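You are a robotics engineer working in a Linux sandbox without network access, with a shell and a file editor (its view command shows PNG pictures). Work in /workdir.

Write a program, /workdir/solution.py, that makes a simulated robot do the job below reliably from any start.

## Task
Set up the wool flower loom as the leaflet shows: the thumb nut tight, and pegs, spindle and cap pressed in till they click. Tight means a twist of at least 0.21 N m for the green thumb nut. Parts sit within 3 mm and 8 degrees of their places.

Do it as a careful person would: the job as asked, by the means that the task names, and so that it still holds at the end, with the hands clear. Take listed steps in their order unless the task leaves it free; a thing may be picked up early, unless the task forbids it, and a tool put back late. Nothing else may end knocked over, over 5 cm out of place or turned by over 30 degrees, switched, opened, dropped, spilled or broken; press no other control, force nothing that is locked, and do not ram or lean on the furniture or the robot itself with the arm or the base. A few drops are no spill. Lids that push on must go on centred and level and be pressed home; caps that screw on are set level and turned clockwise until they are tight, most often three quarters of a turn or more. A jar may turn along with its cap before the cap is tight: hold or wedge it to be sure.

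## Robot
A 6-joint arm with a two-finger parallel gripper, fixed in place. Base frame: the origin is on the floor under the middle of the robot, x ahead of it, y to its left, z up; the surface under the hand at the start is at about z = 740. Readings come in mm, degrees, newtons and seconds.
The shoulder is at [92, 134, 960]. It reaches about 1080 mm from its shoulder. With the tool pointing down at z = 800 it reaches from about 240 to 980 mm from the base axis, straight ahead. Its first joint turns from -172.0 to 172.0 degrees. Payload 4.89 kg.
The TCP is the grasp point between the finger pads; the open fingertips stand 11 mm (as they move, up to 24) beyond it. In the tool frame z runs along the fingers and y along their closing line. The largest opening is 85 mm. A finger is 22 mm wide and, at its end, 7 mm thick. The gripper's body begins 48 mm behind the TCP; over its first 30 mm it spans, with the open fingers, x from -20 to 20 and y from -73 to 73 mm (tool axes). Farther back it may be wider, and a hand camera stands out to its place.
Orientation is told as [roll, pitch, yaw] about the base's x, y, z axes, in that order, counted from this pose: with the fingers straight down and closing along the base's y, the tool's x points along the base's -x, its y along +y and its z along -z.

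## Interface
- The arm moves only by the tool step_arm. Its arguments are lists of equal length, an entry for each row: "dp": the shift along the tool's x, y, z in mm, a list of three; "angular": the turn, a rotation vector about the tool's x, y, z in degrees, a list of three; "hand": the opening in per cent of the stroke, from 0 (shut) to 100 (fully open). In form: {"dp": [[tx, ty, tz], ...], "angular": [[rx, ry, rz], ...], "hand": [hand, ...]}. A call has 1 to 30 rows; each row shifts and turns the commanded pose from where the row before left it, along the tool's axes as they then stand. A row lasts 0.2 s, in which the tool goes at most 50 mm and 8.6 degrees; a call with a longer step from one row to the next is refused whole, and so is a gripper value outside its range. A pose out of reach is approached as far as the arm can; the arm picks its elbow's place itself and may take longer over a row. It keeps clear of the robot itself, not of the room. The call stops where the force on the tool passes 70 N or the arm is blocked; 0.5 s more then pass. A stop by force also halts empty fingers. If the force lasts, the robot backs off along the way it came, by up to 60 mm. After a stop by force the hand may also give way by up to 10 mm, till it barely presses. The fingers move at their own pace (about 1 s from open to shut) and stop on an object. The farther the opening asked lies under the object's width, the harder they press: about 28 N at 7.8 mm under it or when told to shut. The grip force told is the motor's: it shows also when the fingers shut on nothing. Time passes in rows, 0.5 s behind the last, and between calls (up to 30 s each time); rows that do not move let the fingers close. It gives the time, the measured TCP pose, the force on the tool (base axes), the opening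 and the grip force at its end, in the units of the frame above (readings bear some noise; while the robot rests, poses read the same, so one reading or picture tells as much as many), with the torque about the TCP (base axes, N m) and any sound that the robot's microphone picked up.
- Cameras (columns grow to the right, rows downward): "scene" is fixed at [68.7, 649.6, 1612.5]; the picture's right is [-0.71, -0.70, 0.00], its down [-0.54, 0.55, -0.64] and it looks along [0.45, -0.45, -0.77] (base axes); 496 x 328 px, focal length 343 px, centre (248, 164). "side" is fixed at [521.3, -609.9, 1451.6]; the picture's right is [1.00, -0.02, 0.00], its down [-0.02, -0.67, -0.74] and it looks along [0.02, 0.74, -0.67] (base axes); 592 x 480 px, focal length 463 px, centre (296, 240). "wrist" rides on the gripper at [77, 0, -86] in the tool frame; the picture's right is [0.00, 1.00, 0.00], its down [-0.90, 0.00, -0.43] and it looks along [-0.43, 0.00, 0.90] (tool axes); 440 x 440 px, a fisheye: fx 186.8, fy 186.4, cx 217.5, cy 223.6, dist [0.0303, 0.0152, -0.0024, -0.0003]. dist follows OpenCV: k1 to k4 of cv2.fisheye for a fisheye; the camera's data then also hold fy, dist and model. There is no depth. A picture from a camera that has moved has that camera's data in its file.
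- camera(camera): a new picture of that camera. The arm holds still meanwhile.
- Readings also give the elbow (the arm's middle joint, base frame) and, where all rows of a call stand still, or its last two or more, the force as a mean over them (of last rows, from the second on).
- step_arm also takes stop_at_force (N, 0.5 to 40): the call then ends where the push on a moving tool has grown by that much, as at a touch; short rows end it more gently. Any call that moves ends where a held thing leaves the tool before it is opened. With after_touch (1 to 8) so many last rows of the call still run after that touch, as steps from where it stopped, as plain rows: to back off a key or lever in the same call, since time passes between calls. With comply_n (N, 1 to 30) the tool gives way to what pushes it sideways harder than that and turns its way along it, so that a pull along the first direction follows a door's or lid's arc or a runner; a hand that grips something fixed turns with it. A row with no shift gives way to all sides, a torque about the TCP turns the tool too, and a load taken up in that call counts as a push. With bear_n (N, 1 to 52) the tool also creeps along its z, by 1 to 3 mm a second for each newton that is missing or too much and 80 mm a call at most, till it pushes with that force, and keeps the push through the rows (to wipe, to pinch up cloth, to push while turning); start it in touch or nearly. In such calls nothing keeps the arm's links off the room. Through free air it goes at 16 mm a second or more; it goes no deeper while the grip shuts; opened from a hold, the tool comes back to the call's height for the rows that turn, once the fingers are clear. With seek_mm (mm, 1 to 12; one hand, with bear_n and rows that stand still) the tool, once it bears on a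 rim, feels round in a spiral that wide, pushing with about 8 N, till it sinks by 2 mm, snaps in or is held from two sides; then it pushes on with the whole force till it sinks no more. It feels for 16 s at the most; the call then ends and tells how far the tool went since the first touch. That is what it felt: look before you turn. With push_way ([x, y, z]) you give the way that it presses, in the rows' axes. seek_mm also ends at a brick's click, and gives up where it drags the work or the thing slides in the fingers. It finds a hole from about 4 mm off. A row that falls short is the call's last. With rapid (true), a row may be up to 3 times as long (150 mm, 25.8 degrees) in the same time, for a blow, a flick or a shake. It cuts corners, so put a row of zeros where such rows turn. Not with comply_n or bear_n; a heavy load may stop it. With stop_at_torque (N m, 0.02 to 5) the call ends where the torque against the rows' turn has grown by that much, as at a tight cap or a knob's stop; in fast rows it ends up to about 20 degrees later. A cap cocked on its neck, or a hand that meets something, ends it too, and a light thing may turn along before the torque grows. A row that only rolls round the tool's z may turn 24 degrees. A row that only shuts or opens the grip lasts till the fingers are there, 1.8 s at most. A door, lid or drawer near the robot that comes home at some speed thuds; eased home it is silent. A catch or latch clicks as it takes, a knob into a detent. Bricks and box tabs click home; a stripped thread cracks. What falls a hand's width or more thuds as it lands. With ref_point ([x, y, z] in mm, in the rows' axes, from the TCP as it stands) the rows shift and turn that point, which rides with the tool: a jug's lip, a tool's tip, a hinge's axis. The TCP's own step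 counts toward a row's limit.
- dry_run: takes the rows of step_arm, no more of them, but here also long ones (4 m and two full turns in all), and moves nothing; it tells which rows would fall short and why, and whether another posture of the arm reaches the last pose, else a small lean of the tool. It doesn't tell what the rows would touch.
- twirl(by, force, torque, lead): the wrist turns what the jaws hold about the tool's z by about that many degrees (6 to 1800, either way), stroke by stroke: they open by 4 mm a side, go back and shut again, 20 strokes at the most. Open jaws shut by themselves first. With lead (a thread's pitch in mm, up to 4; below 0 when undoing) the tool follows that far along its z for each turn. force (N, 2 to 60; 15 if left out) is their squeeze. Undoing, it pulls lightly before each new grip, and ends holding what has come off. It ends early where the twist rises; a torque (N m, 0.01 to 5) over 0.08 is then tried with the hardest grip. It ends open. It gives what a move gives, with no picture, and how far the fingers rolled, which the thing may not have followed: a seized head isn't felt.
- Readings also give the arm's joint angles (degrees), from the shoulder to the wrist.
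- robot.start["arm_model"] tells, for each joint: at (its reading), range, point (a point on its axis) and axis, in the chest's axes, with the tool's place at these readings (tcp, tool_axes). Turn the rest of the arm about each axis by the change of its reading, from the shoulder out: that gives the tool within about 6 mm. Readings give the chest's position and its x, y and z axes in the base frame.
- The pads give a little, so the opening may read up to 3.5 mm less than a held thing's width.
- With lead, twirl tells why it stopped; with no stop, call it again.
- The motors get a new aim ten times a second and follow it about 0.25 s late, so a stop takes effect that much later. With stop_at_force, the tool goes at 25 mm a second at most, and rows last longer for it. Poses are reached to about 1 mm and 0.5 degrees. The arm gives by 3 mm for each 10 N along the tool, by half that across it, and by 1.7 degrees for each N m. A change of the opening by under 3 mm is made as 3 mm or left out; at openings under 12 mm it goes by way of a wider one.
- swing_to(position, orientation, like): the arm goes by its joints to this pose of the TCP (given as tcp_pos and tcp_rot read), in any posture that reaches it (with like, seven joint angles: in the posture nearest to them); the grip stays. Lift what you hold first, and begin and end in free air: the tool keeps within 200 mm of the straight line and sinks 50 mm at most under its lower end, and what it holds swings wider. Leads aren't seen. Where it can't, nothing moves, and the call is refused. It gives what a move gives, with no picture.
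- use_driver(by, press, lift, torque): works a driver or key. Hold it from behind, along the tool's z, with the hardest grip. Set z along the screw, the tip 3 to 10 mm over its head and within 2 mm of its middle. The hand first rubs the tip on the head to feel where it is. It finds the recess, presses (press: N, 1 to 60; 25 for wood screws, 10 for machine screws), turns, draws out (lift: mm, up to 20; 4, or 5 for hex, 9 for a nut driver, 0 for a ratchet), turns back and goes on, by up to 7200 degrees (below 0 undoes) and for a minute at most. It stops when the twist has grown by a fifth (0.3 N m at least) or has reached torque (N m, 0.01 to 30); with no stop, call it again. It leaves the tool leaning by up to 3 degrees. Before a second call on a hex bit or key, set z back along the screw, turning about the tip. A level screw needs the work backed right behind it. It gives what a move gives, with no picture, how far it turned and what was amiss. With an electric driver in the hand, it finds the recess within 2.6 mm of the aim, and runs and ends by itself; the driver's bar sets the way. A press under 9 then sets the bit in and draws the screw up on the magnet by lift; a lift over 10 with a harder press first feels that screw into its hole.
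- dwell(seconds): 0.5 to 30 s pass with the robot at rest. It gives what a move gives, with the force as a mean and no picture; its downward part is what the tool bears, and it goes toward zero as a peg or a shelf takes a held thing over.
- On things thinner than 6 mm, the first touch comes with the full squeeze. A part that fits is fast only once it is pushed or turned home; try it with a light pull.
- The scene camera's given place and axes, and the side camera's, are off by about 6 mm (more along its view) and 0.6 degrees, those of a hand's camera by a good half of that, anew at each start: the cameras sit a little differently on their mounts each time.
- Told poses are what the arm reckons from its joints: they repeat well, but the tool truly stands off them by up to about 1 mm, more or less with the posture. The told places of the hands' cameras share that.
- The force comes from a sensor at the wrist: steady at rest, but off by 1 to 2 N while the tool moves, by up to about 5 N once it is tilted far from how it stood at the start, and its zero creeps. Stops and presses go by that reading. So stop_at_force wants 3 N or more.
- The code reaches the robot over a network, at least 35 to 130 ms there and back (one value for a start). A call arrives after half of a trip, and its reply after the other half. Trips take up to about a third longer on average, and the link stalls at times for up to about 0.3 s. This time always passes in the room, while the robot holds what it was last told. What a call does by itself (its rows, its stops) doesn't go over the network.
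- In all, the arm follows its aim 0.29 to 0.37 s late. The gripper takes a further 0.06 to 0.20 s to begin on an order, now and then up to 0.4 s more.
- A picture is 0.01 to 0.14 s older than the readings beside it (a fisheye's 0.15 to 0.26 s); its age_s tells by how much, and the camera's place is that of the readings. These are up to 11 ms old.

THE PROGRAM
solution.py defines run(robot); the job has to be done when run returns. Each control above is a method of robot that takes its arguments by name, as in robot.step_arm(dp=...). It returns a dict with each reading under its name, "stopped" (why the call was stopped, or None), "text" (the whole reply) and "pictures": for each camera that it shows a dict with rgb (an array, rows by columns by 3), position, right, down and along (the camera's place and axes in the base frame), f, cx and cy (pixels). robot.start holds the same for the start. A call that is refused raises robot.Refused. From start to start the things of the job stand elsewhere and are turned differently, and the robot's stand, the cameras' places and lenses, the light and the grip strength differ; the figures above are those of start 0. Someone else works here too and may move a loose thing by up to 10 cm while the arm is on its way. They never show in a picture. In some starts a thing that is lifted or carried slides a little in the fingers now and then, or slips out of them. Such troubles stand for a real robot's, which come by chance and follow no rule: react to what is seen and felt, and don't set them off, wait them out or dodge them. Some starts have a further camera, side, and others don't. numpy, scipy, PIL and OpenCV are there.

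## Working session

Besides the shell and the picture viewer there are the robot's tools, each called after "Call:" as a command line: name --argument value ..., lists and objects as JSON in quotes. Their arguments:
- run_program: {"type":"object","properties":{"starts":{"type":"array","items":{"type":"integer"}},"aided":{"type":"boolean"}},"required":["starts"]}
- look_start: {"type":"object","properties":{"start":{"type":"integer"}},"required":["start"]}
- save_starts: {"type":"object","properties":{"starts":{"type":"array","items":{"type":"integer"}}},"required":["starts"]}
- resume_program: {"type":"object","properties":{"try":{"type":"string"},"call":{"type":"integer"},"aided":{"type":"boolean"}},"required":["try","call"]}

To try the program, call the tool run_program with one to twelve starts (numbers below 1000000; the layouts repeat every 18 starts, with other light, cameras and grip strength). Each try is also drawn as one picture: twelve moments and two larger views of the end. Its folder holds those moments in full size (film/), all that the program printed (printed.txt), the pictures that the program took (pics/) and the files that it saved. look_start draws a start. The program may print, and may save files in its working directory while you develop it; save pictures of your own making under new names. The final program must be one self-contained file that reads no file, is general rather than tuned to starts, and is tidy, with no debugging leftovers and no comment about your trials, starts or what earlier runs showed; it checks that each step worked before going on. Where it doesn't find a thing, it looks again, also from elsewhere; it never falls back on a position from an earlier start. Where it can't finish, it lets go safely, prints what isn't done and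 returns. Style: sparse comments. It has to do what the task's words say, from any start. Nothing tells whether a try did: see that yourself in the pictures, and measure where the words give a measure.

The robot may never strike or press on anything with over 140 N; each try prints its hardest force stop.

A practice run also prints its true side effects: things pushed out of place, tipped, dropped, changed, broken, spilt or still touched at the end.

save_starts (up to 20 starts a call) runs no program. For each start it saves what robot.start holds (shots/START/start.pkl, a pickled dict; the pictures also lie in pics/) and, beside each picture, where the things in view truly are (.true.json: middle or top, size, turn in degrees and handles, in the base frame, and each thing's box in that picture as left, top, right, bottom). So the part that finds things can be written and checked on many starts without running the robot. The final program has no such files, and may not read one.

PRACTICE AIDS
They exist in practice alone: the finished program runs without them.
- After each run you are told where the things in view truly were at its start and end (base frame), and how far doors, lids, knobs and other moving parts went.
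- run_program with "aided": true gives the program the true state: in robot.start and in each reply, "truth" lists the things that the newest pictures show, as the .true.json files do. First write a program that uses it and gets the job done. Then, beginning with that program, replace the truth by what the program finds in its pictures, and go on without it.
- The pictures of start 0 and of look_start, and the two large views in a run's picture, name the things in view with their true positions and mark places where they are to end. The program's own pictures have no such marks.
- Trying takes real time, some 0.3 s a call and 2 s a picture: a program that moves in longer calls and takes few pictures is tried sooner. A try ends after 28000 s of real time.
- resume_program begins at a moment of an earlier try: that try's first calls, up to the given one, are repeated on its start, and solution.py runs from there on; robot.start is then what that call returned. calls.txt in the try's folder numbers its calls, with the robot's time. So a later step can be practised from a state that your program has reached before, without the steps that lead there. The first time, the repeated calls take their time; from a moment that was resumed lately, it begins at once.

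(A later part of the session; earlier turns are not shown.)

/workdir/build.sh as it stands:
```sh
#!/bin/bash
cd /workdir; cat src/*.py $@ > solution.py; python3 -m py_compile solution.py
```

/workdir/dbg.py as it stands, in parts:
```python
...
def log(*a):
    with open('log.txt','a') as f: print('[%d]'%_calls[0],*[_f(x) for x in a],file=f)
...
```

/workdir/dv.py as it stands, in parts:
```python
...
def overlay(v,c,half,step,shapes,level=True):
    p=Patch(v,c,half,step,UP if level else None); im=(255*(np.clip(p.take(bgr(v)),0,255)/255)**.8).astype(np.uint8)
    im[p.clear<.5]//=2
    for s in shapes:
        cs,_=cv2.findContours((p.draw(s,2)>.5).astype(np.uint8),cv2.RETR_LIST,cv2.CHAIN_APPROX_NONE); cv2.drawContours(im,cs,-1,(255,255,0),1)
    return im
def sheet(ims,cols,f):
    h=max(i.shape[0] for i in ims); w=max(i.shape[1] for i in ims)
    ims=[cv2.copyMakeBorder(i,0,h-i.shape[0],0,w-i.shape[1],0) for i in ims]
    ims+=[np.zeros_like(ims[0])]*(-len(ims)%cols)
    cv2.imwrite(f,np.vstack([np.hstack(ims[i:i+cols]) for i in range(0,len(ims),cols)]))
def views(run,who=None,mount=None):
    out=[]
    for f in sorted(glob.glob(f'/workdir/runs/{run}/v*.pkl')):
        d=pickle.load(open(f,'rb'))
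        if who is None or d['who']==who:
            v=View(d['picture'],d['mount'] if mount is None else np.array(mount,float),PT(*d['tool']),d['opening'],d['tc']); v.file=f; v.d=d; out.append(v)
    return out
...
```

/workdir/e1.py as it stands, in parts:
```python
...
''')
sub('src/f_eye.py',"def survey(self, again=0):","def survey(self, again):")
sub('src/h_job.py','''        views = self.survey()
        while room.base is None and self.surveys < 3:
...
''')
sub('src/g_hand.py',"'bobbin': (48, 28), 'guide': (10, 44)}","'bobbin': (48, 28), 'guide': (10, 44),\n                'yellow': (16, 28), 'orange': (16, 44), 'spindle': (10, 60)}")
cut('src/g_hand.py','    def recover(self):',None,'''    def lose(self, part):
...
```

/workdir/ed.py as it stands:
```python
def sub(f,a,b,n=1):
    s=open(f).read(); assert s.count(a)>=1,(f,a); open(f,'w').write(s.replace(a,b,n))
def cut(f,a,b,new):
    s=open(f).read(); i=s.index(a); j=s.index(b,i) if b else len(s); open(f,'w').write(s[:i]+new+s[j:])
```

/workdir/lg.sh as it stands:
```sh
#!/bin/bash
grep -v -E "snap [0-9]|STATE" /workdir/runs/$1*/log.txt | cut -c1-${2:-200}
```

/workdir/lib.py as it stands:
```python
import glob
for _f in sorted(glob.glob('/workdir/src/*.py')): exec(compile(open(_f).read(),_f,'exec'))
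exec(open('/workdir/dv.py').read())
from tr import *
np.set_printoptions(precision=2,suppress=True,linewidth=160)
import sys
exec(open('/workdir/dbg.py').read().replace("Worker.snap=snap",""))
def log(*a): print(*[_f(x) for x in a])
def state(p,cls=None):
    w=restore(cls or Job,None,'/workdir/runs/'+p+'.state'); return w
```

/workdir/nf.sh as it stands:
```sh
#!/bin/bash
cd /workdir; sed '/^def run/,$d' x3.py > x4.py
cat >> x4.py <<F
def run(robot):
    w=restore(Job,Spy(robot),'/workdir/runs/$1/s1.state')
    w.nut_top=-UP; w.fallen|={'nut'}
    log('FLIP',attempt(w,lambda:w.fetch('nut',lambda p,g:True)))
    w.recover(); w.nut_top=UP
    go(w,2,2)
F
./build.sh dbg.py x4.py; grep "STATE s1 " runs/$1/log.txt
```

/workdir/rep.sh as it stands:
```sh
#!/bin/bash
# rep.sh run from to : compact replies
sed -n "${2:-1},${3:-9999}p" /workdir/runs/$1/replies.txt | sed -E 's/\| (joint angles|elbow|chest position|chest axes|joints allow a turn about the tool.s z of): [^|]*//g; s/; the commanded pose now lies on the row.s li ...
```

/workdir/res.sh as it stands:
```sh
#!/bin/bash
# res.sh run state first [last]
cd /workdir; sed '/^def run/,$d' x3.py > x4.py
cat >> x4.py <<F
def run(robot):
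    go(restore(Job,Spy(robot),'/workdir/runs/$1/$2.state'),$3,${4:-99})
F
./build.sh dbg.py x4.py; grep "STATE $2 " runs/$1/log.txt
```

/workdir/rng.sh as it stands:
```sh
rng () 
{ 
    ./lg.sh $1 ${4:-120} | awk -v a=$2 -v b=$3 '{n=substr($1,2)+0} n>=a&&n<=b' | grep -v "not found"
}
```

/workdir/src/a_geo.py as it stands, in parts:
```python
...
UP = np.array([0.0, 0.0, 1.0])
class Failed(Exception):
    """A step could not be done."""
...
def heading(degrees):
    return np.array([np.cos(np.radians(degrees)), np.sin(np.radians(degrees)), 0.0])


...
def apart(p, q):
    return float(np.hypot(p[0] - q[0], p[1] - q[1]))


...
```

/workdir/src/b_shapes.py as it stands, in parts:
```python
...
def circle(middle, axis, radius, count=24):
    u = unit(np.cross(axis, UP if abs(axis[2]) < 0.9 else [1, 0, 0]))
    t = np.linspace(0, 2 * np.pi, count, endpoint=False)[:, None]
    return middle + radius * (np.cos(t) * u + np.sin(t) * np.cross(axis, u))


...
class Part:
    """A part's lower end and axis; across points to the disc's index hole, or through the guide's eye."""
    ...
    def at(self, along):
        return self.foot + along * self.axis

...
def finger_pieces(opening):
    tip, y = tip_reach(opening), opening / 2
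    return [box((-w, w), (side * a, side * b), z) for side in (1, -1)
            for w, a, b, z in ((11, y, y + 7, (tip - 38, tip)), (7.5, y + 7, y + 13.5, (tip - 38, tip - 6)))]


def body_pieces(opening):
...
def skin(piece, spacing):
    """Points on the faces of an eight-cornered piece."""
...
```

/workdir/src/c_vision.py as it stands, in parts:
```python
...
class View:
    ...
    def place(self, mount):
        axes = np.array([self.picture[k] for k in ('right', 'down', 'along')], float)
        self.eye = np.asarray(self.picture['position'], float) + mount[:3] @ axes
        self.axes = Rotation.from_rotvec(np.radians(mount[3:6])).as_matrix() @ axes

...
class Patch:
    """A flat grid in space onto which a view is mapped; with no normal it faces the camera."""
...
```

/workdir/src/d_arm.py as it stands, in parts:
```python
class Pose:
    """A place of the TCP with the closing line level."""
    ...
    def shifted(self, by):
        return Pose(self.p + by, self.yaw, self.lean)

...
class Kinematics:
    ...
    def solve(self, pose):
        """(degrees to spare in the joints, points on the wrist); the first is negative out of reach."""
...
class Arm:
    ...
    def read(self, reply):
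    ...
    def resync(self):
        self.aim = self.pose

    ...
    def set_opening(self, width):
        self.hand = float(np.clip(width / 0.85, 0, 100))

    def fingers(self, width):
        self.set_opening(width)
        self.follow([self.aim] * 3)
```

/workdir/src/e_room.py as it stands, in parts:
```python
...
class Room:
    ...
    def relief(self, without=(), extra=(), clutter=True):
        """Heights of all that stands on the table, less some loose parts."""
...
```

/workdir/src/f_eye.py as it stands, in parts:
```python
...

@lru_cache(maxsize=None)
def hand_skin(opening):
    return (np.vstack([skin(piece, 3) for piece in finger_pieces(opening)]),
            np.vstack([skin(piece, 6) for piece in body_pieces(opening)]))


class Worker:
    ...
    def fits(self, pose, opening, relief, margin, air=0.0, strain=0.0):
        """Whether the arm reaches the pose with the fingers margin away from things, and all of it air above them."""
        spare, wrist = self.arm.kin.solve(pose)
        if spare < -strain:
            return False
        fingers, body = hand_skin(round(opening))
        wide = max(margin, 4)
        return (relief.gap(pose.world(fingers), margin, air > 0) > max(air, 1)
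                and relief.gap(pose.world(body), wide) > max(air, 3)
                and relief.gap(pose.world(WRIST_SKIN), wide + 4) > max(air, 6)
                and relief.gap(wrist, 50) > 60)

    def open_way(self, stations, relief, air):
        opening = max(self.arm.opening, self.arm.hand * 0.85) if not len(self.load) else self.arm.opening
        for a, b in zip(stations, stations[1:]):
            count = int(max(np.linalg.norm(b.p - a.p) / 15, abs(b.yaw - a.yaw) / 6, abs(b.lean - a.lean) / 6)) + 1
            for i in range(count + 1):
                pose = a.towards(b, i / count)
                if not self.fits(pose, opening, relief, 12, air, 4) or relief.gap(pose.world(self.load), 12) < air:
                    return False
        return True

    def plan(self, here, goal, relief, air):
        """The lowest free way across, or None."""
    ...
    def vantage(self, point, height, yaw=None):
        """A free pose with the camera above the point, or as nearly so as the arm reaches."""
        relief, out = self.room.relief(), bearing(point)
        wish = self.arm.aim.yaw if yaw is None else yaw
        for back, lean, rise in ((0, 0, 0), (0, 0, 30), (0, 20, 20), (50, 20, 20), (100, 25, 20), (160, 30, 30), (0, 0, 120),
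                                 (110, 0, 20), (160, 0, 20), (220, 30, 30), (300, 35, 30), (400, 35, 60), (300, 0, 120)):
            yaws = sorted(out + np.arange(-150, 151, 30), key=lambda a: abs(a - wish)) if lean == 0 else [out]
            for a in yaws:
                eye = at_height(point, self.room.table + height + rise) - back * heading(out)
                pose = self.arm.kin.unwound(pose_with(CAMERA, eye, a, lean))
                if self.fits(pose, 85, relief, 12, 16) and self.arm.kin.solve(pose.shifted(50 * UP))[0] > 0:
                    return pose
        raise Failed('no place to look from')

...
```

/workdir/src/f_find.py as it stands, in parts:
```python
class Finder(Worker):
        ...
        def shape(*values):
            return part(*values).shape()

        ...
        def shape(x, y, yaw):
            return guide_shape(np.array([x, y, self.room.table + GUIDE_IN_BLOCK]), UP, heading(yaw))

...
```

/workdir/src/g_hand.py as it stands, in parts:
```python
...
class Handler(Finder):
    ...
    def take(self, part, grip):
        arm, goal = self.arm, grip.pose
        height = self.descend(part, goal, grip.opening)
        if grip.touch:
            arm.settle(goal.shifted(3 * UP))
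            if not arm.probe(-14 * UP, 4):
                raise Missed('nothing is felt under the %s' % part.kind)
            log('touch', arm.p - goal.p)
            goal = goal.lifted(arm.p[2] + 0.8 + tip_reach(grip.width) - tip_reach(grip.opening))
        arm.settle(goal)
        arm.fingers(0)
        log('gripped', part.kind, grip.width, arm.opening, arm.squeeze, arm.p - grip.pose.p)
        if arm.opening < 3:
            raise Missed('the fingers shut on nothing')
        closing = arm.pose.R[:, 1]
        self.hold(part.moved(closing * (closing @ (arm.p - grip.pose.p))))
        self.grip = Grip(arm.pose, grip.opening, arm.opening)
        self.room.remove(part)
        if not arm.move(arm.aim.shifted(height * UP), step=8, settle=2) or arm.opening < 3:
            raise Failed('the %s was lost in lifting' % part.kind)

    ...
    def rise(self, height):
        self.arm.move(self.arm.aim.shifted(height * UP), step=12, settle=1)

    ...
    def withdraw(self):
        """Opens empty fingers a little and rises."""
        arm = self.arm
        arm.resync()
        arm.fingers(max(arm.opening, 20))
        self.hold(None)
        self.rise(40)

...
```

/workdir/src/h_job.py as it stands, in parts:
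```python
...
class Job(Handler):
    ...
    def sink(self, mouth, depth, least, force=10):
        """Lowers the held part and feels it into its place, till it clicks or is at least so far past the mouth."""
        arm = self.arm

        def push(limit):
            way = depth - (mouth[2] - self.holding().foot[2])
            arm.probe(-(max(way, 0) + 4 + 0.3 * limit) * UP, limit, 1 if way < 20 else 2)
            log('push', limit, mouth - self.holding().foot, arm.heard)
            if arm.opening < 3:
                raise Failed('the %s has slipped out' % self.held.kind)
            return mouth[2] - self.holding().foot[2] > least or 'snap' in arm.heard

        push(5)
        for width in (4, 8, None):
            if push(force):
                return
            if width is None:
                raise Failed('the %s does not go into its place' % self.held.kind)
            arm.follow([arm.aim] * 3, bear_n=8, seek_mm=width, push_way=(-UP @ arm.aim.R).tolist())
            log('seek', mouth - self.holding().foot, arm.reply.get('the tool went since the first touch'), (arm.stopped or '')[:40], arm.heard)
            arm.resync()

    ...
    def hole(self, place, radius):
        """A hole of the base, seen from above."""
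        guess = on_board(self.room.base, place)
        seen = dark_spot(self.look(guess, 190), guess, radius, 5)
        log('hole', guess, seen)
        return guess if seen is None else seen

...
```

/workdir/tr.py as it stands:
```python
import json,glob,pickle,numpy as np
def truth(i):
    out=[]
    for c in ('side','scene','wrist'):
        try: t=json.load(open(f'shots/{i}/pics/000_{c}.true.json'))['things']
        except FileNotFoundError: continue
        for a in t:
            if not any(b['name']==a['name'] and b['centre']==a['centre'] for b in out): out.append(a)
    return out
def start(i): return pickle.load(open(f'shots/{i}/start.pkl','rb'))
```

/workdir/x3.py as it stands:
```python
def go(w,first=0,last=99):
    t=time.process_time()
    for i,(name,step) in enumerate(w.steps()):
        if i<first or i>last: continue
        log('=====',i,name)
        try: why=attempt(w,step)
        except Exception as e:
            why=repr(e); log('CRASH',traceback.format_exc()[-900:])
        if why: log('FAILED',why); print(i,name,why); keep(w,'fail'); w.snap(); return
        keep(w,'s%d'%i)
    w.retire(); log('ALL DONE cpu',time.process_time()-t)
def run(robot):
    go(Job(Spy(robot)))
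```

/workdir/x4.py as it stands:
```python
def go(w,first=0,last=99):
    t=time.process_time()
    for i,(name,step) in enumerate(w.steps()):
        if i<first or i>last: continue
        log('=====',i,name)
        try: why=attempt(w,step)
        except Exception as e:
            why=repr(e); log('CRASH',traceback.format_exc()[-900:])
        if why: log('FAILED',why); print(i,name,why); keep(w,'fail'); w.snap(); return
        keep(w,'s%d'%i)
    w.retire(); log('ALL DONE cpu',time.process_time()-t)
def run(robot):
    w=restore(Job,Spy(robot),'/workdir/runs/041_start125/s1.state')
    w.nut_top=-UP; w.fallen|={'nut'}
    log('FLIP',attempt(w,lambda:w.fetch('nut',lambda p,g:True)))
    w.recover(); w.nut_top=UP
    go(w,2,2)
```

```bash
cd /workdir; . ./rng.sh; rng 043 50 270 130 | grep -v -E "poses|still|touch" | head -50; rng 041_start123 474 566 130 | grep -v -E "poses|touch"
```

```text
[59] inspected ('nut', [690.98, 488.38, 754.48], [-0.091, 0.093, -0.992], -67.7) 0.8 [690.47, 489.03, 743.6]
[59] fetch ('nut', [690.98, 488.38, 755.98], [-0.091, 0.093, -0.992], -67.7) False -59.21 (-219.19, 25.0, 42, 30)
[69] gripped nut 30 30.4 33.7 [-0.17, 0.03, 1.69]
[84] inspected ('nut', [669.67, 502.95, 752.91], [0.91, -0.415, 0.005], 63.9) 0.87 [677.06, 500.07, 751.6]
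[84] fetch ('nut', [669.67, 502.95, 754.2], [0.91, -0.415, 0.005], 63.9) False -59.73 (180.0, 30.0, 42, 30)
[89] gripped nut 30 30.8 33.7 [-0.49, 0.02, -0.04]
[103] inspected ('nut', [678.26, 500.9, 739.17], [0.03, -0.016, 0.999], -103.8) 0.8 [678.74, 501.01, 743.6]
[103] fetch ('nut', [678.5, 500.77, 739.6], [0.0, 0.0, 1.0], -103.8) True None (36.43, 0.0, 46, 30)
[109] gripped nut 30 30.8 34.2 [-0.3, -0.57, -0.86]
[110] FLIP None
[116] ===== 2 the nut
[124] inspected ('nut', [679.32, 500.88, 739.15], [0.052, -0.086, 0.995], -51.1) 0.8 [680.11, 499.9, 743.6]
[124] fetch ('nut', [679.74, 500.19, 739.6], [0.0, 0.0, 1.0], -51.1) True None (36.35, 0.0, 46, 30)
[130] gripped nut 30 30.8 34.0 [-0.34, 0.31, 0.14]
[135] push 5 [-0.0, 0.52, 3.1] 
[136] push 8 [0.3, 0.02, 14.6] 
[142] rests [-0.14, 0.08, 0.2]
[148] gripped nut 30 30.8 34.0 [-0.04, 0.18, -0.26]
[149] FAULT the nut is upside down 
[163] inspected ('nut', [581.54, 359.14, 755.0], [-0.123, 0.024, -0.992], -120.2) 0.79 [580.95, 359.44, 743.6]
[163] fetch ('nut', [581.54, 359.14, 756.5], [-0.123, 0.024, -0.992], -120.2) False -59.7 (-137.21, 25.0, 42, 30)
[172] gripped nut 30 30.4 33.5 [0.33, 0.63, 1.17]
[185] inspected ('nut', [573.26, 366.98, 753.46], [0.533, -0.846, -0.01], -147.7) 0.9 [577.95, 360.63, 751.6]
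[185] fetch ('nut', [573.26, 366.98, 754.34], [0.533, -0.846, -0.01], -147.7) False -55.56 (180.0, 35.0, 42, 30)
[191] gripped nut 30 30.4 33.6 [-0.23, -0.24, -0.55]
[204] inspected ('nut', [578.3, 341.52, 738.53], [0.151, -0.067, 0.986], -96.7) 0.78 [579.88, 341.05, 743.6]
[204] fetch ('nut', [579.52, 340.99, 739.6], [0.0, 0.0, 1.0], -96.7) True None (30.47, 0.0, 46, 30)
[210] gripped nut 30 30.8 33.8 [0.48, 0.11, 0.44]
[215] push 5 [0.34, -0.01, 8.5] 
[216] push 8 [0.34, -0.01, 8.5] 
[222] rests [0.56, -0.32, 7.4]
[226] twirl 720.0 None 
[228] twirl 720.0 None 
[231] twirl 720.0 None 
[233] twirl 0.0 the twist at the wrist rose to the torque asked for 
[238] rests [0.16, -0.52, 0.2]
[240] ALL DONE cpu 10.01
[474] found guide 0.64 644.92 -59.86 89.03 0.85 89.83
[474] fetch ('guide', [644.92, -59.86, 748.0], [0.0, 0.0, 1.0], 89.0) True None (-0.97, 0.0, 26, 10)
[476] still guide [-1.5, -0.5] 0.41
[480] gripped guide 10 10.1 28.1 [-0.32, -0.24, -0.41]
[485] push 5 [0.26, -0.02, 0.2] 
[486] push 10 [-0.14, -0.02, 0.3] 
[487] seek [2.63, -2.59, 7.1] [-2.9, 2.6, -6.7]  
[488] push 10 [0.83, -3.43, 10.7] 
[494] FAULT the guide has not stayed in its place 
[498] hole [559.76, 195.78, 762.0] [557.73, 190.06, 762.0]
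[506] inspected ('guide', [512.34, 197.12, 763.86], [0.984, -0.002, 0.178], -89.6) 0.89 [546.59, 196.71, 766.0]
[506] fetch ('guide', [512.34, 197.12, 765.36], [0.984, -0.002, 0.178], -89.6) False -10.28 (-0.0, 0.0, 22, 10)
[508] still guide [0.0, 0.0] 0.04
[515] gripped guide 10 10.1 27.7 [0.04, 0.54, 1.3]
[528] inspected ('guide', [429.32, 278.29, 743.8], [0.851, -0.501, 0.158], -120.0) 0.9 [458.87, 260.79, 744.0]
[528] fetch ('guide', [429.32, 278.29, 745.19], [0.851, -0.501, 0.158], -120.0) False -55.9 (180.0, 25.0, 22, 10)
[530] still guide [-1.5, 0.0] 0.68
[537] gripped guide 10 10.1 27.5 [0.85, -0.01, 0.54]
[551] inspected ('guide', [460.84, 261.27, 739.21], [-0.003, -0.008, 1.0], 56.8) 0.89 [460.7, 261.03, 788.0]
[551] fetch ('guide', [460.73, 260.98, 740.0], [0.0, 0.0, 1.0], 56.8) True None (-33.23, 0.0, 26, 10)
[553] still guide [-1.0, -0.5] 0.72
[557] gripped guide 10 10.1 27.4 [0.57, 0.32, 0.49]
[562] push 5 [-0.3, -0.04, 0.2] 
[563] push 10 [-0.4, -0.04, 0.2] 
[564] seek [-1.7, -4.84, 14.3] [1.4, 4.4, -14.1] stopped in row 3: it sank and bears agai 
[565] push 10 [-1.8, -4.84, 14.3] 
```

```bash
cd /workdir; cat > t9.py <<'E'
import glob,re,numpy as np
dev=[]
for d in sorted(glob.glob('runs/03[5-9]*')+glob.glob('runs/04[01]*')):
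    L=open(d+'/log.txt').read().splitlines(); R={int(l[1:l.index(']')]):l for l in open(d+'/replies.txt')}
    kind=None
    for i,l in enumerate(L):
        m=re.match(r'\[\d+\] gripped (\w+) \S+ \S+ (\S+)',l)
        if m: kind,g=m[1],m[2]
        m=re.match(r'\[\d+\] hole (\[.*\]) (\[.*\])',l)
        if m: dev.append(np.linalg.norm(np.array(eval(m[1]))-eval(m[2])))
        m=re.match(r'\[(\d+)\] seek (\[[^]]*\])(.*)',l)
        if m:
            c=int(m[1]); rot=eval(re.search(r'rot: (\[[^]]*\])',R[c])[1]); a=np.radians(rot[2]); o=-np.array(eval(m[2]))
            before=[x for x in L[:i] if ' push ' in x][-1]; after=[x for x in L[i:] if ' push ' in x][0]
            bad=any('FAULT' in x for x in L[i:i+6])
            print(d[5:],c,kind,g,'lean',-rot[1],'along %.1f across %.1f'%(o[0]*np.cos(a)+o[1]*np.sin(a),-o[0]*np.sin(a)+o[1]*np.cos(a)),'depth',before.split(',')[-1],'->',after.split(',')[-1],'sank' in m[3],'BAD' if bad else '')
print(np.round(sorted(dev)[-6:],1),len(dev))
E
python3 t9.py
```

```text
038_start101 417 spindle 33.1 lean -50.4 along 2.7 across -0.9 depth  0.57]  ->  13.12] snap True 
038_start104 48 disc 36.3 lean 0.1 along -0.3 across -0.1 depth  4.14]  ->  46.25]  True 
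038_start104 475 guide 36.1 lean 0.5 along 1.9 across -1.0 depth  -7.4]  ->  6.6]  True 
038_start12 65 nut 22.3 lean 0.4 along -0.6 across -0.9 depth  3.6]  ->  8.31]  True 
038_start12 404 spindle 21.8 lean -50.0 along 2.8 across 2.0 depth  -0.13]  ->  13.69]  False BAD
040_start111 456 bobbin 36.9 lean 16.4 along 0.0 across 0.4 depth  54.71]  ->  71.37]  True 
040_start114 282 orange 32.0 lean -52.0 along -1.6 across -0.1 depth  1.25]  ->  13.26] snap True 
040_start114 439 spindle 32.5 lean -51.0 along 0.5 across 0.5 depth  1.07]  ->  10.91] snap True 
040_start119 490 spindle 35.0 lean -52.6 along -2.7 across 0.6 depth  2.27]  ->  12.7] snap False 
040_start120 56 disc 43.5 lean 0.4 along -1.4 across 0.1 depth  4.04]  ->  46.53]  True 
040_start120 426 spindle 42.9 lean -51.4 along -0.9 across -1.1 depth  1.45]  ->  11.38] snap False 
040_start122 47 disc 41.6 lean -0.0 along -0.3 across 0.5 depth  4.42]  ->  46.42]  True 
041_start123 487 guide 28.1 lean -0.2 along -2.5 across 2.7 depth  0.3]  ->  10.7]  False BAD
041_start123 564 guide 27.4 lean 0.4 along 1.7 across 4.8 depth  0.2]  ->  14.3]  True 
041_start124 143 yellow 41.8 lean -51.2 along 4.3 across -0.0 depth  -1.26]  ->  5.67]  True 
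[1.  1.1 1.1 1.1 1.3 6.1] 59
```

```bash
cd /workdir; python3 - <<'E'
from ed import *
sub('src/h_job.py',"""        push(5)
        for width in (4, 8, None):
            if push(force):
                return
            if width is None:
""","""        push(5)
        found = True
        for width in (4, 8, None):
            if push(force):
                if found or 'snap' in arm.heard or least > 20:
                    return
                raise Failed('the %s has given way in the fingers' % self.held.kind)
            if width is None:
""")
sub('src/h_job.py',"""            arm.resync()

    def feel_top""","""            found = 'sank' in (arm.stopped or '')
            arm.resync()

    def feel_top""")
sub('src/h_job.py',"return guess if seen is None else seen","return guess if seen is None or apart(seen, guess) > 2.5 else seen")
sub('src/g_hand.py',"""            arm.fingers(0)
            if arm.opening > 3:
                self.rise(15)
""","""            self.fallen |= {self.held.kind}
            arm.fingers(0)
            if arm.opening > 3:
                self.rise(15)
""")
E
sed -n '/    def recover/,/    def retire/p' src/g_hand.py; grep "^\[48[5-8]\]" runs/041_start123/replies.txt | sed -E 's/joint angles.*chest axes: \[\[[^|]*\|//' | cut -c1-420; ./res.sh 041_start123 s13 14
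```

```text
    def recover(self):
        """Gets the hand empty after a failed step."""
        arm = self.arm
        arm.resync()
        if self.held is not None:
            self.fallen |= {self.held.kind}
            arm.fingers(0)
            if arm.opening > 3:
                self.rise(15)
                self.left = self.put_down()
                return
            self.lose(self.holding())
        self.withdraw()

    def retire(self):
[485] step_arm {'stop_at_force': 5} 13 0.0 | time_s: 1204.4 | tcp_pos: [559.4, 195.4, 829.5] | tcp_rot: [0.1, 0.3, -0.1] | wrist_force: [1.5, -0.2, 0.2] | wrist_torque: [-0.02, 0.23, 0.01] | opening: 10.1 | finger_force: 28.1 |  stopped in row 5: the force on the tool changed by as much as was asked; the commanded pose now lies on the row's line, as far along as the tool got
[486] step_arm {'stop_at_force': 10} 21 0.0 | time_s: 1206.2 | tcp_pos: [559.8, 195.4, 829.4] | tcp_rot: [0.1, 0.3, -0.1] | wrist_force: [1.7, -0.2, 0.3] | wrist_torque: [0.01, 0.27, 0.0] | opening: 10.1 | finger_force: 27.3 |  stopped in row 6: the force on the tool changed by as much as was asked; the commanded pose now lies on the row's line, as far along as the tool got
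[487] step_arm {'bear_n': 8, 'seek_mm': 4, 'push_way': [0.0, 0.0, 1.0]} 3 0.0 | time_s: 1223.4 | tcp_pos: [556.9, 198.2, 822.6] | tcp_rot: [-0.1, 0.2, 3.2] | wrist_force: [1.2, -1.4, 5.8] | mean force: [2.5, -1.23, 7.27] | wrist_torque: [0.02, 0.31, 0.0] | opening: 10.1 | finger_force: 27.1 | joint angles: [7.3, 21.5, 0.0, 116.3, 137.5, 90.1, 4.0] | elbow: [214.0, 26.9, 1355.0] | joints allow a turn about the tool's 
[488] step_arm {'stop_at_force': 10} 14 0.0 | time_s: 1225.8 | tcp_pos: [558.6, 198.8, 819.0] | tcp_rot: [0.1, 0.1, 3.2] | wrist_force: [1.1, -0.6, 0.1] | wrist_torque: [0.04, 0.2, -0.01] | opening: 10.1 | finger_force: 28.1 |  stopped in row 9: the force on the tool changed by as much as was asked; the commanded pose now lies on the row's line, as far along as the tool got
[470] STATE s13 call 470
```

Call:
resume_program --try "041_start123" --call 470

```text
start 123: the program ran to its end; ended at 1448 s after 100 calls; force stops 0; side effects: none; picture: runs/044_start123/film.png
truly, at the start (base frame, mm): white petal disc middle [665.0, 481.0, 755.0], turned 38.0 degrees; orange wool bobbin middle [563.0, 721.0, 770.0], turned 127.0 degrees; blue yarn guide middle [637.0, -60.0, 782.0], turned -90.0 degrees; green thumb nut middle [451.0, 299.0, 748.0], turned -102.0 degrees; orange loom peg middle [668.0, -5.0, 747.0], turned -96.0 degrees; orange loom peg middle [670.0, -150.0, 747.0], turned 54.0 degrees; orange loom peg middle [702.0, -48.0, 747.0], turned -52.0 degrees; orange loom peg middle [707.0, -90.0, 747.0], turned -2.0 degrees; yellow loom peg middle [477.0, -111.0, 747.0], turned -46.0 degrees; yellow loom peg middle [631.0, -118.0, 747.0], turned 42.0 degrees; yellow loom peg middle [731.0, 91.0, 747.0], turned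 46.0 degrees; yellow loom peg middle [559.0, 87.0, 747.0], turned -93.0 degrees; wooden spindle middle [718.0, 32.0, 750.0], turned -144.0 degrees; red spindle cap middle [611.0, -179.0, 750.0], turned 177.0 degrees; peg block middle [595.0, -18.0, 750.0], turned -90.0 degrees
truly, at the end (base frame, mm): white petal disc middle [605.0, 305.0, 777.0], turned -90.0 degrees; orange wool bobbin middle [630.0, 145.0, 797.0], turned 88.0 degrees; blue yarn guide middle [560.0, 195.0, 782.0], turned -90.0 degrees; green thumb nut middle [605.0, 305.0, 800.0], turned -127.0 degrees; orange loom peg middle [605.0, 247.0, 793.0], turned -81.0 degrees; orange loom peg middle [663.0, 306.0, 793.0], turned -66.0 degrees; orange loom peg middle [604.0, 363.0, 793.0], turned 59.0 degrees; orange loom peg middle [547.0, 305.0, 793.0], turned 144.0 degrees; yellow loom peg middle [572.0, 272.0, 785.0], turned -96.0 degrees; yellow loom peg middle [638.0, 272.0, 785.0], turned -58.0 degrees; yellow loom peg middle [638.0, 339.0, 785.0], turned 23.0 degrees; yellow loom peg middle [571.0, 338.0, 785.0], turned 135.0 degrees; wooden spindle middle [630.0, 145.0, 794.0], turned 93.0 degrees; red spindle cap middle [630.0, 145.0, 839.0], turned -154.0 degrees; peg block middle [595.0, -18.0, 750.0], turned -90.0 degrees; leaflet middle [887.0, 224.0, 873.0], turned -89.0 degrees
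```

```bash
cd /workdir; . ./rng.sh; rng 044 470 600 130 | grep -v -E "poses|still|touch" | head -50; cat > t9.py <<'E'
from lib import *
vs=views('041_start123')
v=[v for v in vs if v.d['call']==474][0]; v2=[v for v in vs if v.d['call']==476][0]; v3=[v for v in vs if v.d['call']==472][0]
part=Part('guide',[644.92,-59.86,748],UP,heading(89))
sheet([overlay(x,part.at(40),55,0.3,[part.shape()],False) for x in (v,v2)]+[overlay(v3,np.array([560,195,762.]),55,.3,[[circle(np.array([559.76,195.78,762.]),UP,5.8)]])],3,'v/a.png')
E
python3 t9.py; grep hole runs/041_start123/log.txt
```

```text
[470] ===== 14 the guide
[472] hole [559.76, 195.78, 762.0] [559.77, 195.21, 762.0]
[474] found guide 0.66 644.94 -60.0 89.45 0.86 89.83
[474] fetch ('guide', [644.94, -60.0, 748.0], [0.0, 0.0, 1.0], 89.5) True None (-0.55, 0.0, 26, 10)
[480] gripped guide 10 10.1 28.1 [0.16, -0.1, -0.41]
[485] push 5 [0.16, -0.31, 0.4] 
[486] push 10 [-0.14, -0.41, 0.5] 
[487] seek [-0.28, 2.13, 2.0] [-1.0, -2.4, -1.4]  
[488] push 10 [1.54, 2.57, 1.6] 
[489] seek [-3.72, 3.51, 5.5] [6.2, -1.6, -3.7]  
[490] push 10 [-4.15, 3.7, 5.8] 
[490] FAULT the guide has given way in the fingers 
[498] hole [559.76, 195.78, 762.0] [559.57, 195.48, 762.0]
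[506] inspected ('guide', [434.28, 261.3, 743.63], [0.987, -0.017, 0.16], -90.3) 0.91 [469.24, 260.33, 744.0]
[506] fetch ('guide', [434.28, 261.3, 745.13], [0.987, -0.017, 0.16], -90.3) False -9.23 (-0.0, 0.0, 22, 10)
[514] gripped guide 10 10.1 27.9 [0.34, 0.13, 0.52]
[527] inspected ('guide', [429.61, 278.7, 743.65], [0.848, -0.505, 0.161], -120.4) 0.9 [458.52, 261.23, 744.0]
[527] fetch ('guide', [429.61, 278.7, 745.15], [0.848, -0.505, 0.161], -120.4) False -55.73 (180.0, 25.0, 22, 10)
[535] gripped guide 10 10.1 27.9 [0.27, -0.17, 0.28]
[550] inspected ('guide', [461.17, 261.3, 739.34], [-0.002, -0.01, 1.0], 55.5) 0.89 [460.86, 261.25, 788.0]
[550] fetch ('guide', [461.11, 260.97, 740.0], [0.0, 0.0, 1.0], 55.5) True None (-34.52, 0.0, 26, 10)
[556] gripped guide 10 10.1 27.9 [-0.21, -0.17, 0.09]
[560] push 5 [-0.18, 0.5, 14.1] 
[561] push 10 [-0.16, 0.6, 14.1] 
[567] rests [-0.07, 0.02, -0.2]
[568] pressed [0.83, 0.12, 0.0] 
[570] ALL DONE cpu 33.45
[389] hole [629.84, 145.89, 762.0] [629.78, 144.95, 762.0]
[472] hole [559.76, 195.78, 762.0] [559.62, 195.38, 762.0]
[498] hole [559.76, 195.78, 762.0] [557.73, 190.06, 762.0]
```

View /workdir/v/a.png

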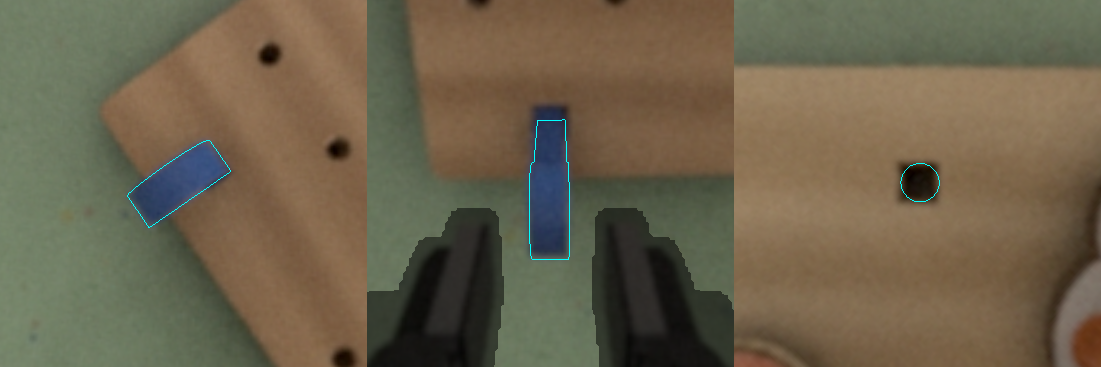

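```bash
cd /workdir; cat > t9.py <<'E'
from lib import *
vs=views('041_start123')
part=Part('guide',[637,-60,748],UP,heading(90))
ims=[]
for v in vs:
    if v.d['call']>476: break
    p=Patch(v,part.at(45),20,2,None)
    if np.linalg.norm(v.eye-part.at(45))<260 and p.clear.min()>.9 and abs((v.eye-part.foot)[1])>40 and v.d['call']>8:
        v.place(vs[-1].d['mount'])
        im=overlay(v,part.at(45),40,0.45,[part.shape()],False); cv2.putText(im,str(v.d['call']),(2,14),0,.5,(255,255,255)); ims.append(im)
print(len(ims))
sheet(ims[:21],7,'v/a.png')
E
python3 t9.py; grep -E "fetch|sweep|=====" runs/041_start123/log.txt | cut -c1-130 | sed -n '5,60p' | grep -v =====| awk '{print $1,$3,$4,$5,$(NF-3),$(NF-2),$(NF-1)}' | tr '\n' ';'
```

```text
5
[53] ('nut', [450.73, 298.89, (33.55, 0.0, 46,;[87] ('yellow', [649.41, -126.31, -115.7) False None;[101] ('yellow', [649.33, -126.33, (-255.0, 0.0, 49.5,;[117] ('yellow', [698.75, -169.86, (-180.0, 35.24, 25,;[141] ('yellow', [718.23, 107.35, (-0.0, 0.0, 24.0,;[157] ('yellow', [747.16, 139.23, (180.0, 35.24, 25,;[179] ('yellow', [538.91, 85.38, (85.0, 0.0, 53.6,;[195] ('yellow', [748.46, 139.46, (180.0, 35.24, 25,;[219] ('yellow', [495.68, -103.78, (0.0, 0.0, 28.0,;[236] ('yellow', [512.68, -143.33, (180.0, 35.24, 25,;[261] ('orange', [664.65, -33.26, 173.6) False None;[276] ('orange', [664.52, -33.16, (-85.0, 0.0, 69.46,;[292] ('orange', [736.37, -187.73, (-180.0, 37.14, 25,;[317] ('orange', [702.76, -218.15, (180.0, 37.14, 25,;[341] ('orange', [826.51, -68.03, (180.0, 37.14, 25,;[363] ('orange', [715.0, -62.26, (180.0, 37.14, 25,;[391] ('spindle', [693.54, 67.7, (-0.0, 0.0, 22.0,;[407] ('spindle', [720.56, -20.13, (180.0, 46.66, 23,;[434] ('bobbin', [563.97, 721.68, (51.99, 0.0, 64,;[451] ('cap', [610.25, -177.85, (-16.25, 0.0, 42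,;[474] ('guide', [644.92, -59.86, (-0.97, 0.0, 26,;[506] ('guide', [512.34, 197.12, (-0.0, 0.0, 22,;[528] ('guide', [429.32, 278.29, (180.0, 25.0, 22,;[551] ('guide', [460.73, 260.98, (-33.23, 0.0, 26,;
```

View /workdir/v/a.png

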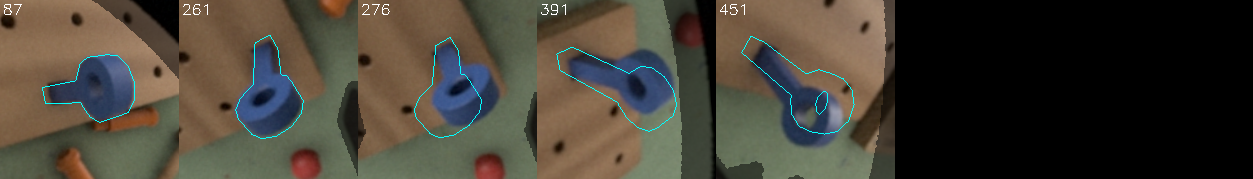

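```bash
cd /workdir; . ./rng.sh; rng 041_start123 259 277 150; ./rep.sh 041_start123 261 276 | cut -c1-215; sed -n '/^def tip_reach/,$p' src/b_shapes.py
```

```text
[259] ===== 7 an orange peg
[261] found orange 0.86 [667.83, -4.98, 83.58] 0.99 740.0
[261] fetch ('orange', [664.65, -33.26, 745.44], [0.112, 0.992, 0.05], 173.6) False None None
[261] found orange 0.85 [701.48, -47.31, 204.16] 0.99 740.0
[261] found spindle 0.64 [717.79, 31.1, 304.27] 0.97 740.0
[261] neighbour room ('orange', [727.45, -35.67, 745.44], [-0.911, -0.409, 0.05], -65.8) True
[263] still orange [0.0, 0.0] 0.61
[267] touch [0.14, -0.16, -1.55]
[269] gripped orange 12.0 11.7 27.5 [0.04, 0.04, -0.15]
[276] found orange 0.86 [667.65, -4.87, 83.7] 0.99 740.0
[276] fetch ('orange', [664.52, -33.16, 745.44], [0.11, 0.993, 0.05], 173.7) False None (-85.0, 0.0, 69.46, 57.46)
[261] camera {'camera': 'wrist'} 0 0 | 
[262] step_arm {} 11 23.52941176470593 | 712.0 | pos: [720.0, -38.8, 787.3] | rot: [0.2, -0.2, -155.8] | force: [1.2, -0.3, -0.4] | mean force: [1.45, -0.61, -0.76] | torque: [0.01, 0.19, 0.01] | opening: 20.3 | ff:
[263] camera {'camera': 'wrist'} 0 0 | 
[264] step_arm {'stop_at_force': 6} 7 23.52941176470593 | 714.2 | pos: [720.3, -39.0, 767.8] | rot: [0.2, -0.2, -155.8] | force: [0.6, -0.4, -0.3] | torque: [0.04, 0.1, 0.02] | opening: 20.3 | ff: 0.1 
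[265] step_arm {} 2 23.52941176470593 | 715.3 | pos: [720.4, -39.0, 768.0] | rot: [0.2, -0.2, -155.8] | force: [0.6, -0.3, -0.2] | mean force: [0.54, -0.31, -0.18] | torque: [0.03, 0.09, 0.01] | opening: 20.3 | ff: 
[266] step_arm {} 2 23.52941176470593 | 716.3 | pos: [720.2, -39.0, 768.9] | rot: [0.2, -0.2, -155.8] | force: [0.8, -0.1, -0.5] | torque: [-0.01, 0.12, 0.0] | opening: 20.3 | ff: 0.0 
[267] step_arm {'stop_at_force': 4} 14 23.52941176470593 | 718.5 | pos: [720.3, -39.1, 764.1] | rot: [0.1, -0.2, -155.8] | force: [1.1, -0.4, 0.1] | torque: [0.03, 0.2, 0.02] | opening: 20.3 | ff: 0.3 | stopped in r
[268] step_arm {} 3 23.52941176470593 | 719.8 | pos: [720.2, -39.0, 765.4] | rot: [0.2, -0.2, -155.8] | force: [1.2, -0.1, 0.1] | mean force: [1.18, -0.12, 0.17] | torque: [-0.03, 0.21, 0.0] | opening: 20.3 | ff: 0.
[269] step_arm {} 3 0.0 | 721.5 | pos: [720.2, -38.9, 765.5] | rot: [0.2, -0.2, -155.8] | force: [1.2, -0.3, 0.6] | mean force: [1.21, -0.13, 0.34] | torque: [-0.01, 0.21, 0.01] | opening: 11.7 | ff: 27.5 
[270] step_arm {} 6 0.0 | 723.3 | pos: [720.2, -39.2, 787.1] | rot: [0.2, -0.2, -155.8] | force: [1.0, -0.5, -1.2] | mean force: [0.88, -0.6, -1.21] | torque: [0.06, 0.15, -0.01] | opening: 11.7 | ff: 27.5 
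[271] step_arm {} 22 0.0 | 728.6 | pos: [819.0, -71.0, 782.8] | rot: [0.2, -0.2, -155.8] | force: [1.1, -0.3, -0.2] | mean force: [1.35, -0.44, -0.45] | torque: [0.0, 0.17, 0.0] | opening: 11.7 | ff: 27.4 
[272] step_arm {'stop_at_force': 4} 28 0.0 | 733.6 | pos: [819.1, -71.2, 764.7] | rot: [0.2, -0.2, -155.8] | force: [1.5, 0.2, 0.2] | torque: [-0.06, 0.26, 0.01] | opening: 11.7 | ff: 28.1 | stopped in row 22: TOUCH
[273] step_arm {} 3 32.94117647058828 | 735.3 | pos: [819.1, -71.2, 764.7] | rot: [0.2, -0.2, -155.8] | force: [1.5, 0.2, -0.1] | mean force: [1.47, 0.12, -0.08] | torque: [-0.07, 0.25, 0.01] | opening: 28.5 | ff: 0
[274] step_arm {} 5 32.94117647058828 | 737.0 | pos: [818.9, -71.3, 791.1] | rot: [0.2, -0.2, -155.8] | force: [1.6, -0.1, -0.9] | torque: [-0.02, 0.25, 0.0] | opening: 28.5 | ff: 0.0 
[275] step_arm {} 20 100.0 | 741.7 | pos: [628.5, -71.3, 804.6] | rot: [0.1, -0.1, -120.4] | force: [0.9, -0.1, 0.1] | mean force: [1.28, -0.35, -0.28] | torque: [-0.04, 0.13, 0.0] | opening: 85.0 | ff: 0.0 
[276] camera {'camera': 'wrist'} 0 0 | 
def tip_reach(opening):
    """How far the fingertips stand beyond the TCP."""
    return float(np.interp(opening, [0, 14, 24, 34, 51, 64, 75, 85], [23.9, 24.2, 23.8, 22.9, 20.8, 17.7, 14.5, 10.8]))


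def finger_pieces(opening):
    tip, y = tip_reach(opening), opening / 2
    return [box((-w, w), (side * a, side * b), z) for side in (1, -1)
            for w, a, b, z in ((11, y, y + 7, (tip - 38, tip)), (7.5, y + 7, y + 13.5, (tip - 38, tip - 6)))]


def body_pieces(opening):
    tip, y = tip_reach(opening), opening / 2
    pieces = []
    for side in (1, -1):
        for w, low, high in ((19.5, (y, y + 14, tip - 38), (5, 20, -80)),
                             (14, (y + 12, y + 29, tip - 42), (45, 62 + opening / 8, -64 - opening / 4))):
            pieces.append(np.array([[x, side * v, z] for x in (-w, w) for k in (0, 1)
                                    for v, z in ((high[k], high[2]), (low[k], low[2]))]))
    return pieces + [box((-20, 20), (-42, 42), (-100, -49))]


WRIST_PIECES = [box((-39, 39), (-39, 39), (-285, -100)), box((63, 99), (-17, 17), (-119, -83)),
                box((39, 63), (-10, 10), (-130, -106)), box((-58, -39), (-22, 22), (-123, -85))]
CAMERA = np.array([77.0, 0.0, -86.0])


def skin(piece, spacing):
    """Points on the faces of an eight-cornered piece."""
    c = piece.reshape(2, 2, 2, 3)
    steps = [np.linspace(0, 1, int(np.linalg.norm(np.diff(c, axis=i), axis=-1).max() / spacing) + 2) for i in range(3)]
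    grid = np.stack(np.meshgrid(*steps, indexing='ij'), -1).reshape(-1, 3)
    grid = grid[((grid == 0) | (grid == 1)).any(1)]
    u, v, w = (np.stack([1 - g, g], 1) for g in grid.T)
    return np.einsum('ni,nj,nk,ijkd->nd', u, v, w, c)
```

```bash
cd /workdir; python3 - <<'E'
from ed import *
sub('src/f_eye.py','''def hand_skin(opening):
    return (np.vstack([skin(piece, 3) for piece in finger_pieces(opening)]),
            np.vstack([skin(piece, 6) for piece in body_pieces(opening)]))
''','''def hand_skin(*openings):
    """Points on the fingers and on the gripper's body, at all these openings."""
    return (np.vstack([skin(piece, 3) for opening in openings for piece in finger_pieces(opening)]),
            np.vstack([skin(piece, 6) for opening in openings for piece in body_pieces(opening)]))
''')
sub('src/f_eye.py',"fingers, body = hand_skin(round(opening))","fingers, body = hand_skin(*np.round(np.atleast_1d(opening)))")
sub('src/f_eye.py',"""        opening = max(self.arm.opening, self.arm.hand * 0.85) if not len(self.load) else self.arm.opening
""","""        now = self.arm.opening
        told = now if len(self.load) else self.arm.hand * 0.85
        openings = np.linspace(told, now, 1 + int((abs(told - now) + 38) / 43))
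""")
sub('src/f_eye.py',"if not self.fits(pose, opening, relief, 12, air, 4) or","if not self.fits(pose, openings, relief, 12, air, 4) or")
sub('src/f_eye.py',"""                if self.fits(pose, 85, relief, 12, 16) and self.arm.kin.solve(pose.shifted(50 * UP))[0] > 0:
""","""                if self.fits(pose, 85, relief, 12, 16) and self.fits(pose, (45, 5), relief, 12, 5) \\
                        and self.arm.kin.solve(pose.shifted(50 * UP))[0] > 0:
""")
E
cat > t9.py <<'E'
from lib import *
import time
w=state('041_start123/s6')
t=time.time()
for yaw in (-120,0,60):
    p=w.vantage(np.array([667,-5,740.]),150,yaw); print(p.p,p.yaw,p.lean)
w.arm.opening=85; w.arm.set_opening(20)
way=w.plan(Pose([628.5,-71.3,804.6],-120),Pose([720,-38.8,787.3],-155.8),w.room.relief(),6); print([(s.p,s.yaw) for s in way],time.time()-t)
print([np.linspace(0,d,1+int((d+38)/43)) for d in (0,4,5,20,47,48,85)])
E
python3 t9.py; sed -i 's/@lru_cache(maxsize=None)/@lru_cache(maxsize=200)/' src/f_eye.py; ./build.sh dbg.py x3.py
```

```text
[733.39 -44.   804.  ] -30.42949554967685 0.0
[744.    -5.58 804.  ] -0.4294955496768509 0.0
[706.    61.39 804.  ] 59.57050445032315 0.0
[(array([628.5, -71.3, 847.3]), -120.0), (array([720. , -38.8, 847.3]), -155.8)] 0.11938858032226562
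[array([0.]), array([0.]), array([0., 5.]), array([ 0., 20.]), array([ 0., 47.]), array([ 0., 24., 48.]), array([ 0. , 42.5, 85. ])]
```

```bash
cd /workdir && ls && ./build.sh dbg.py x3.py && wc -l solution.py && cat sm.sh
```

```text
__pycache__
base0.py
build.sh
cal_off.py
dbg.py
dr.sh
dv.py
e1.py
ed.py
final.py
lg.sh
lib.py
nf.sh
pics
rep.sh
res.sh
rng.sh
runs
shots
sm.sh
solution.py
src
start0
t1.py
t10.py
t2.py
t3.py
t4.py
t5.py
t6.py
t7.py
t8.py
t9.py
tr.py
v
vis.py
x1.py
x2.py
x3.py
x4.py
x5.py
2013 solution.py
#!/bin/bash
# sm.sh run : anomalies
for d in /workdir/runs/$1*; do echo "== $(basename $d) $(grep -m1 gripped $d/log.txt | cut -d' ' -f6)N"; grep -E "FAULT|MISSED|CRASH|FAILED|seek|caught (False|0)|ALL DONE|room" $d/log.txt | cut -c1-${2:-140}; done
```

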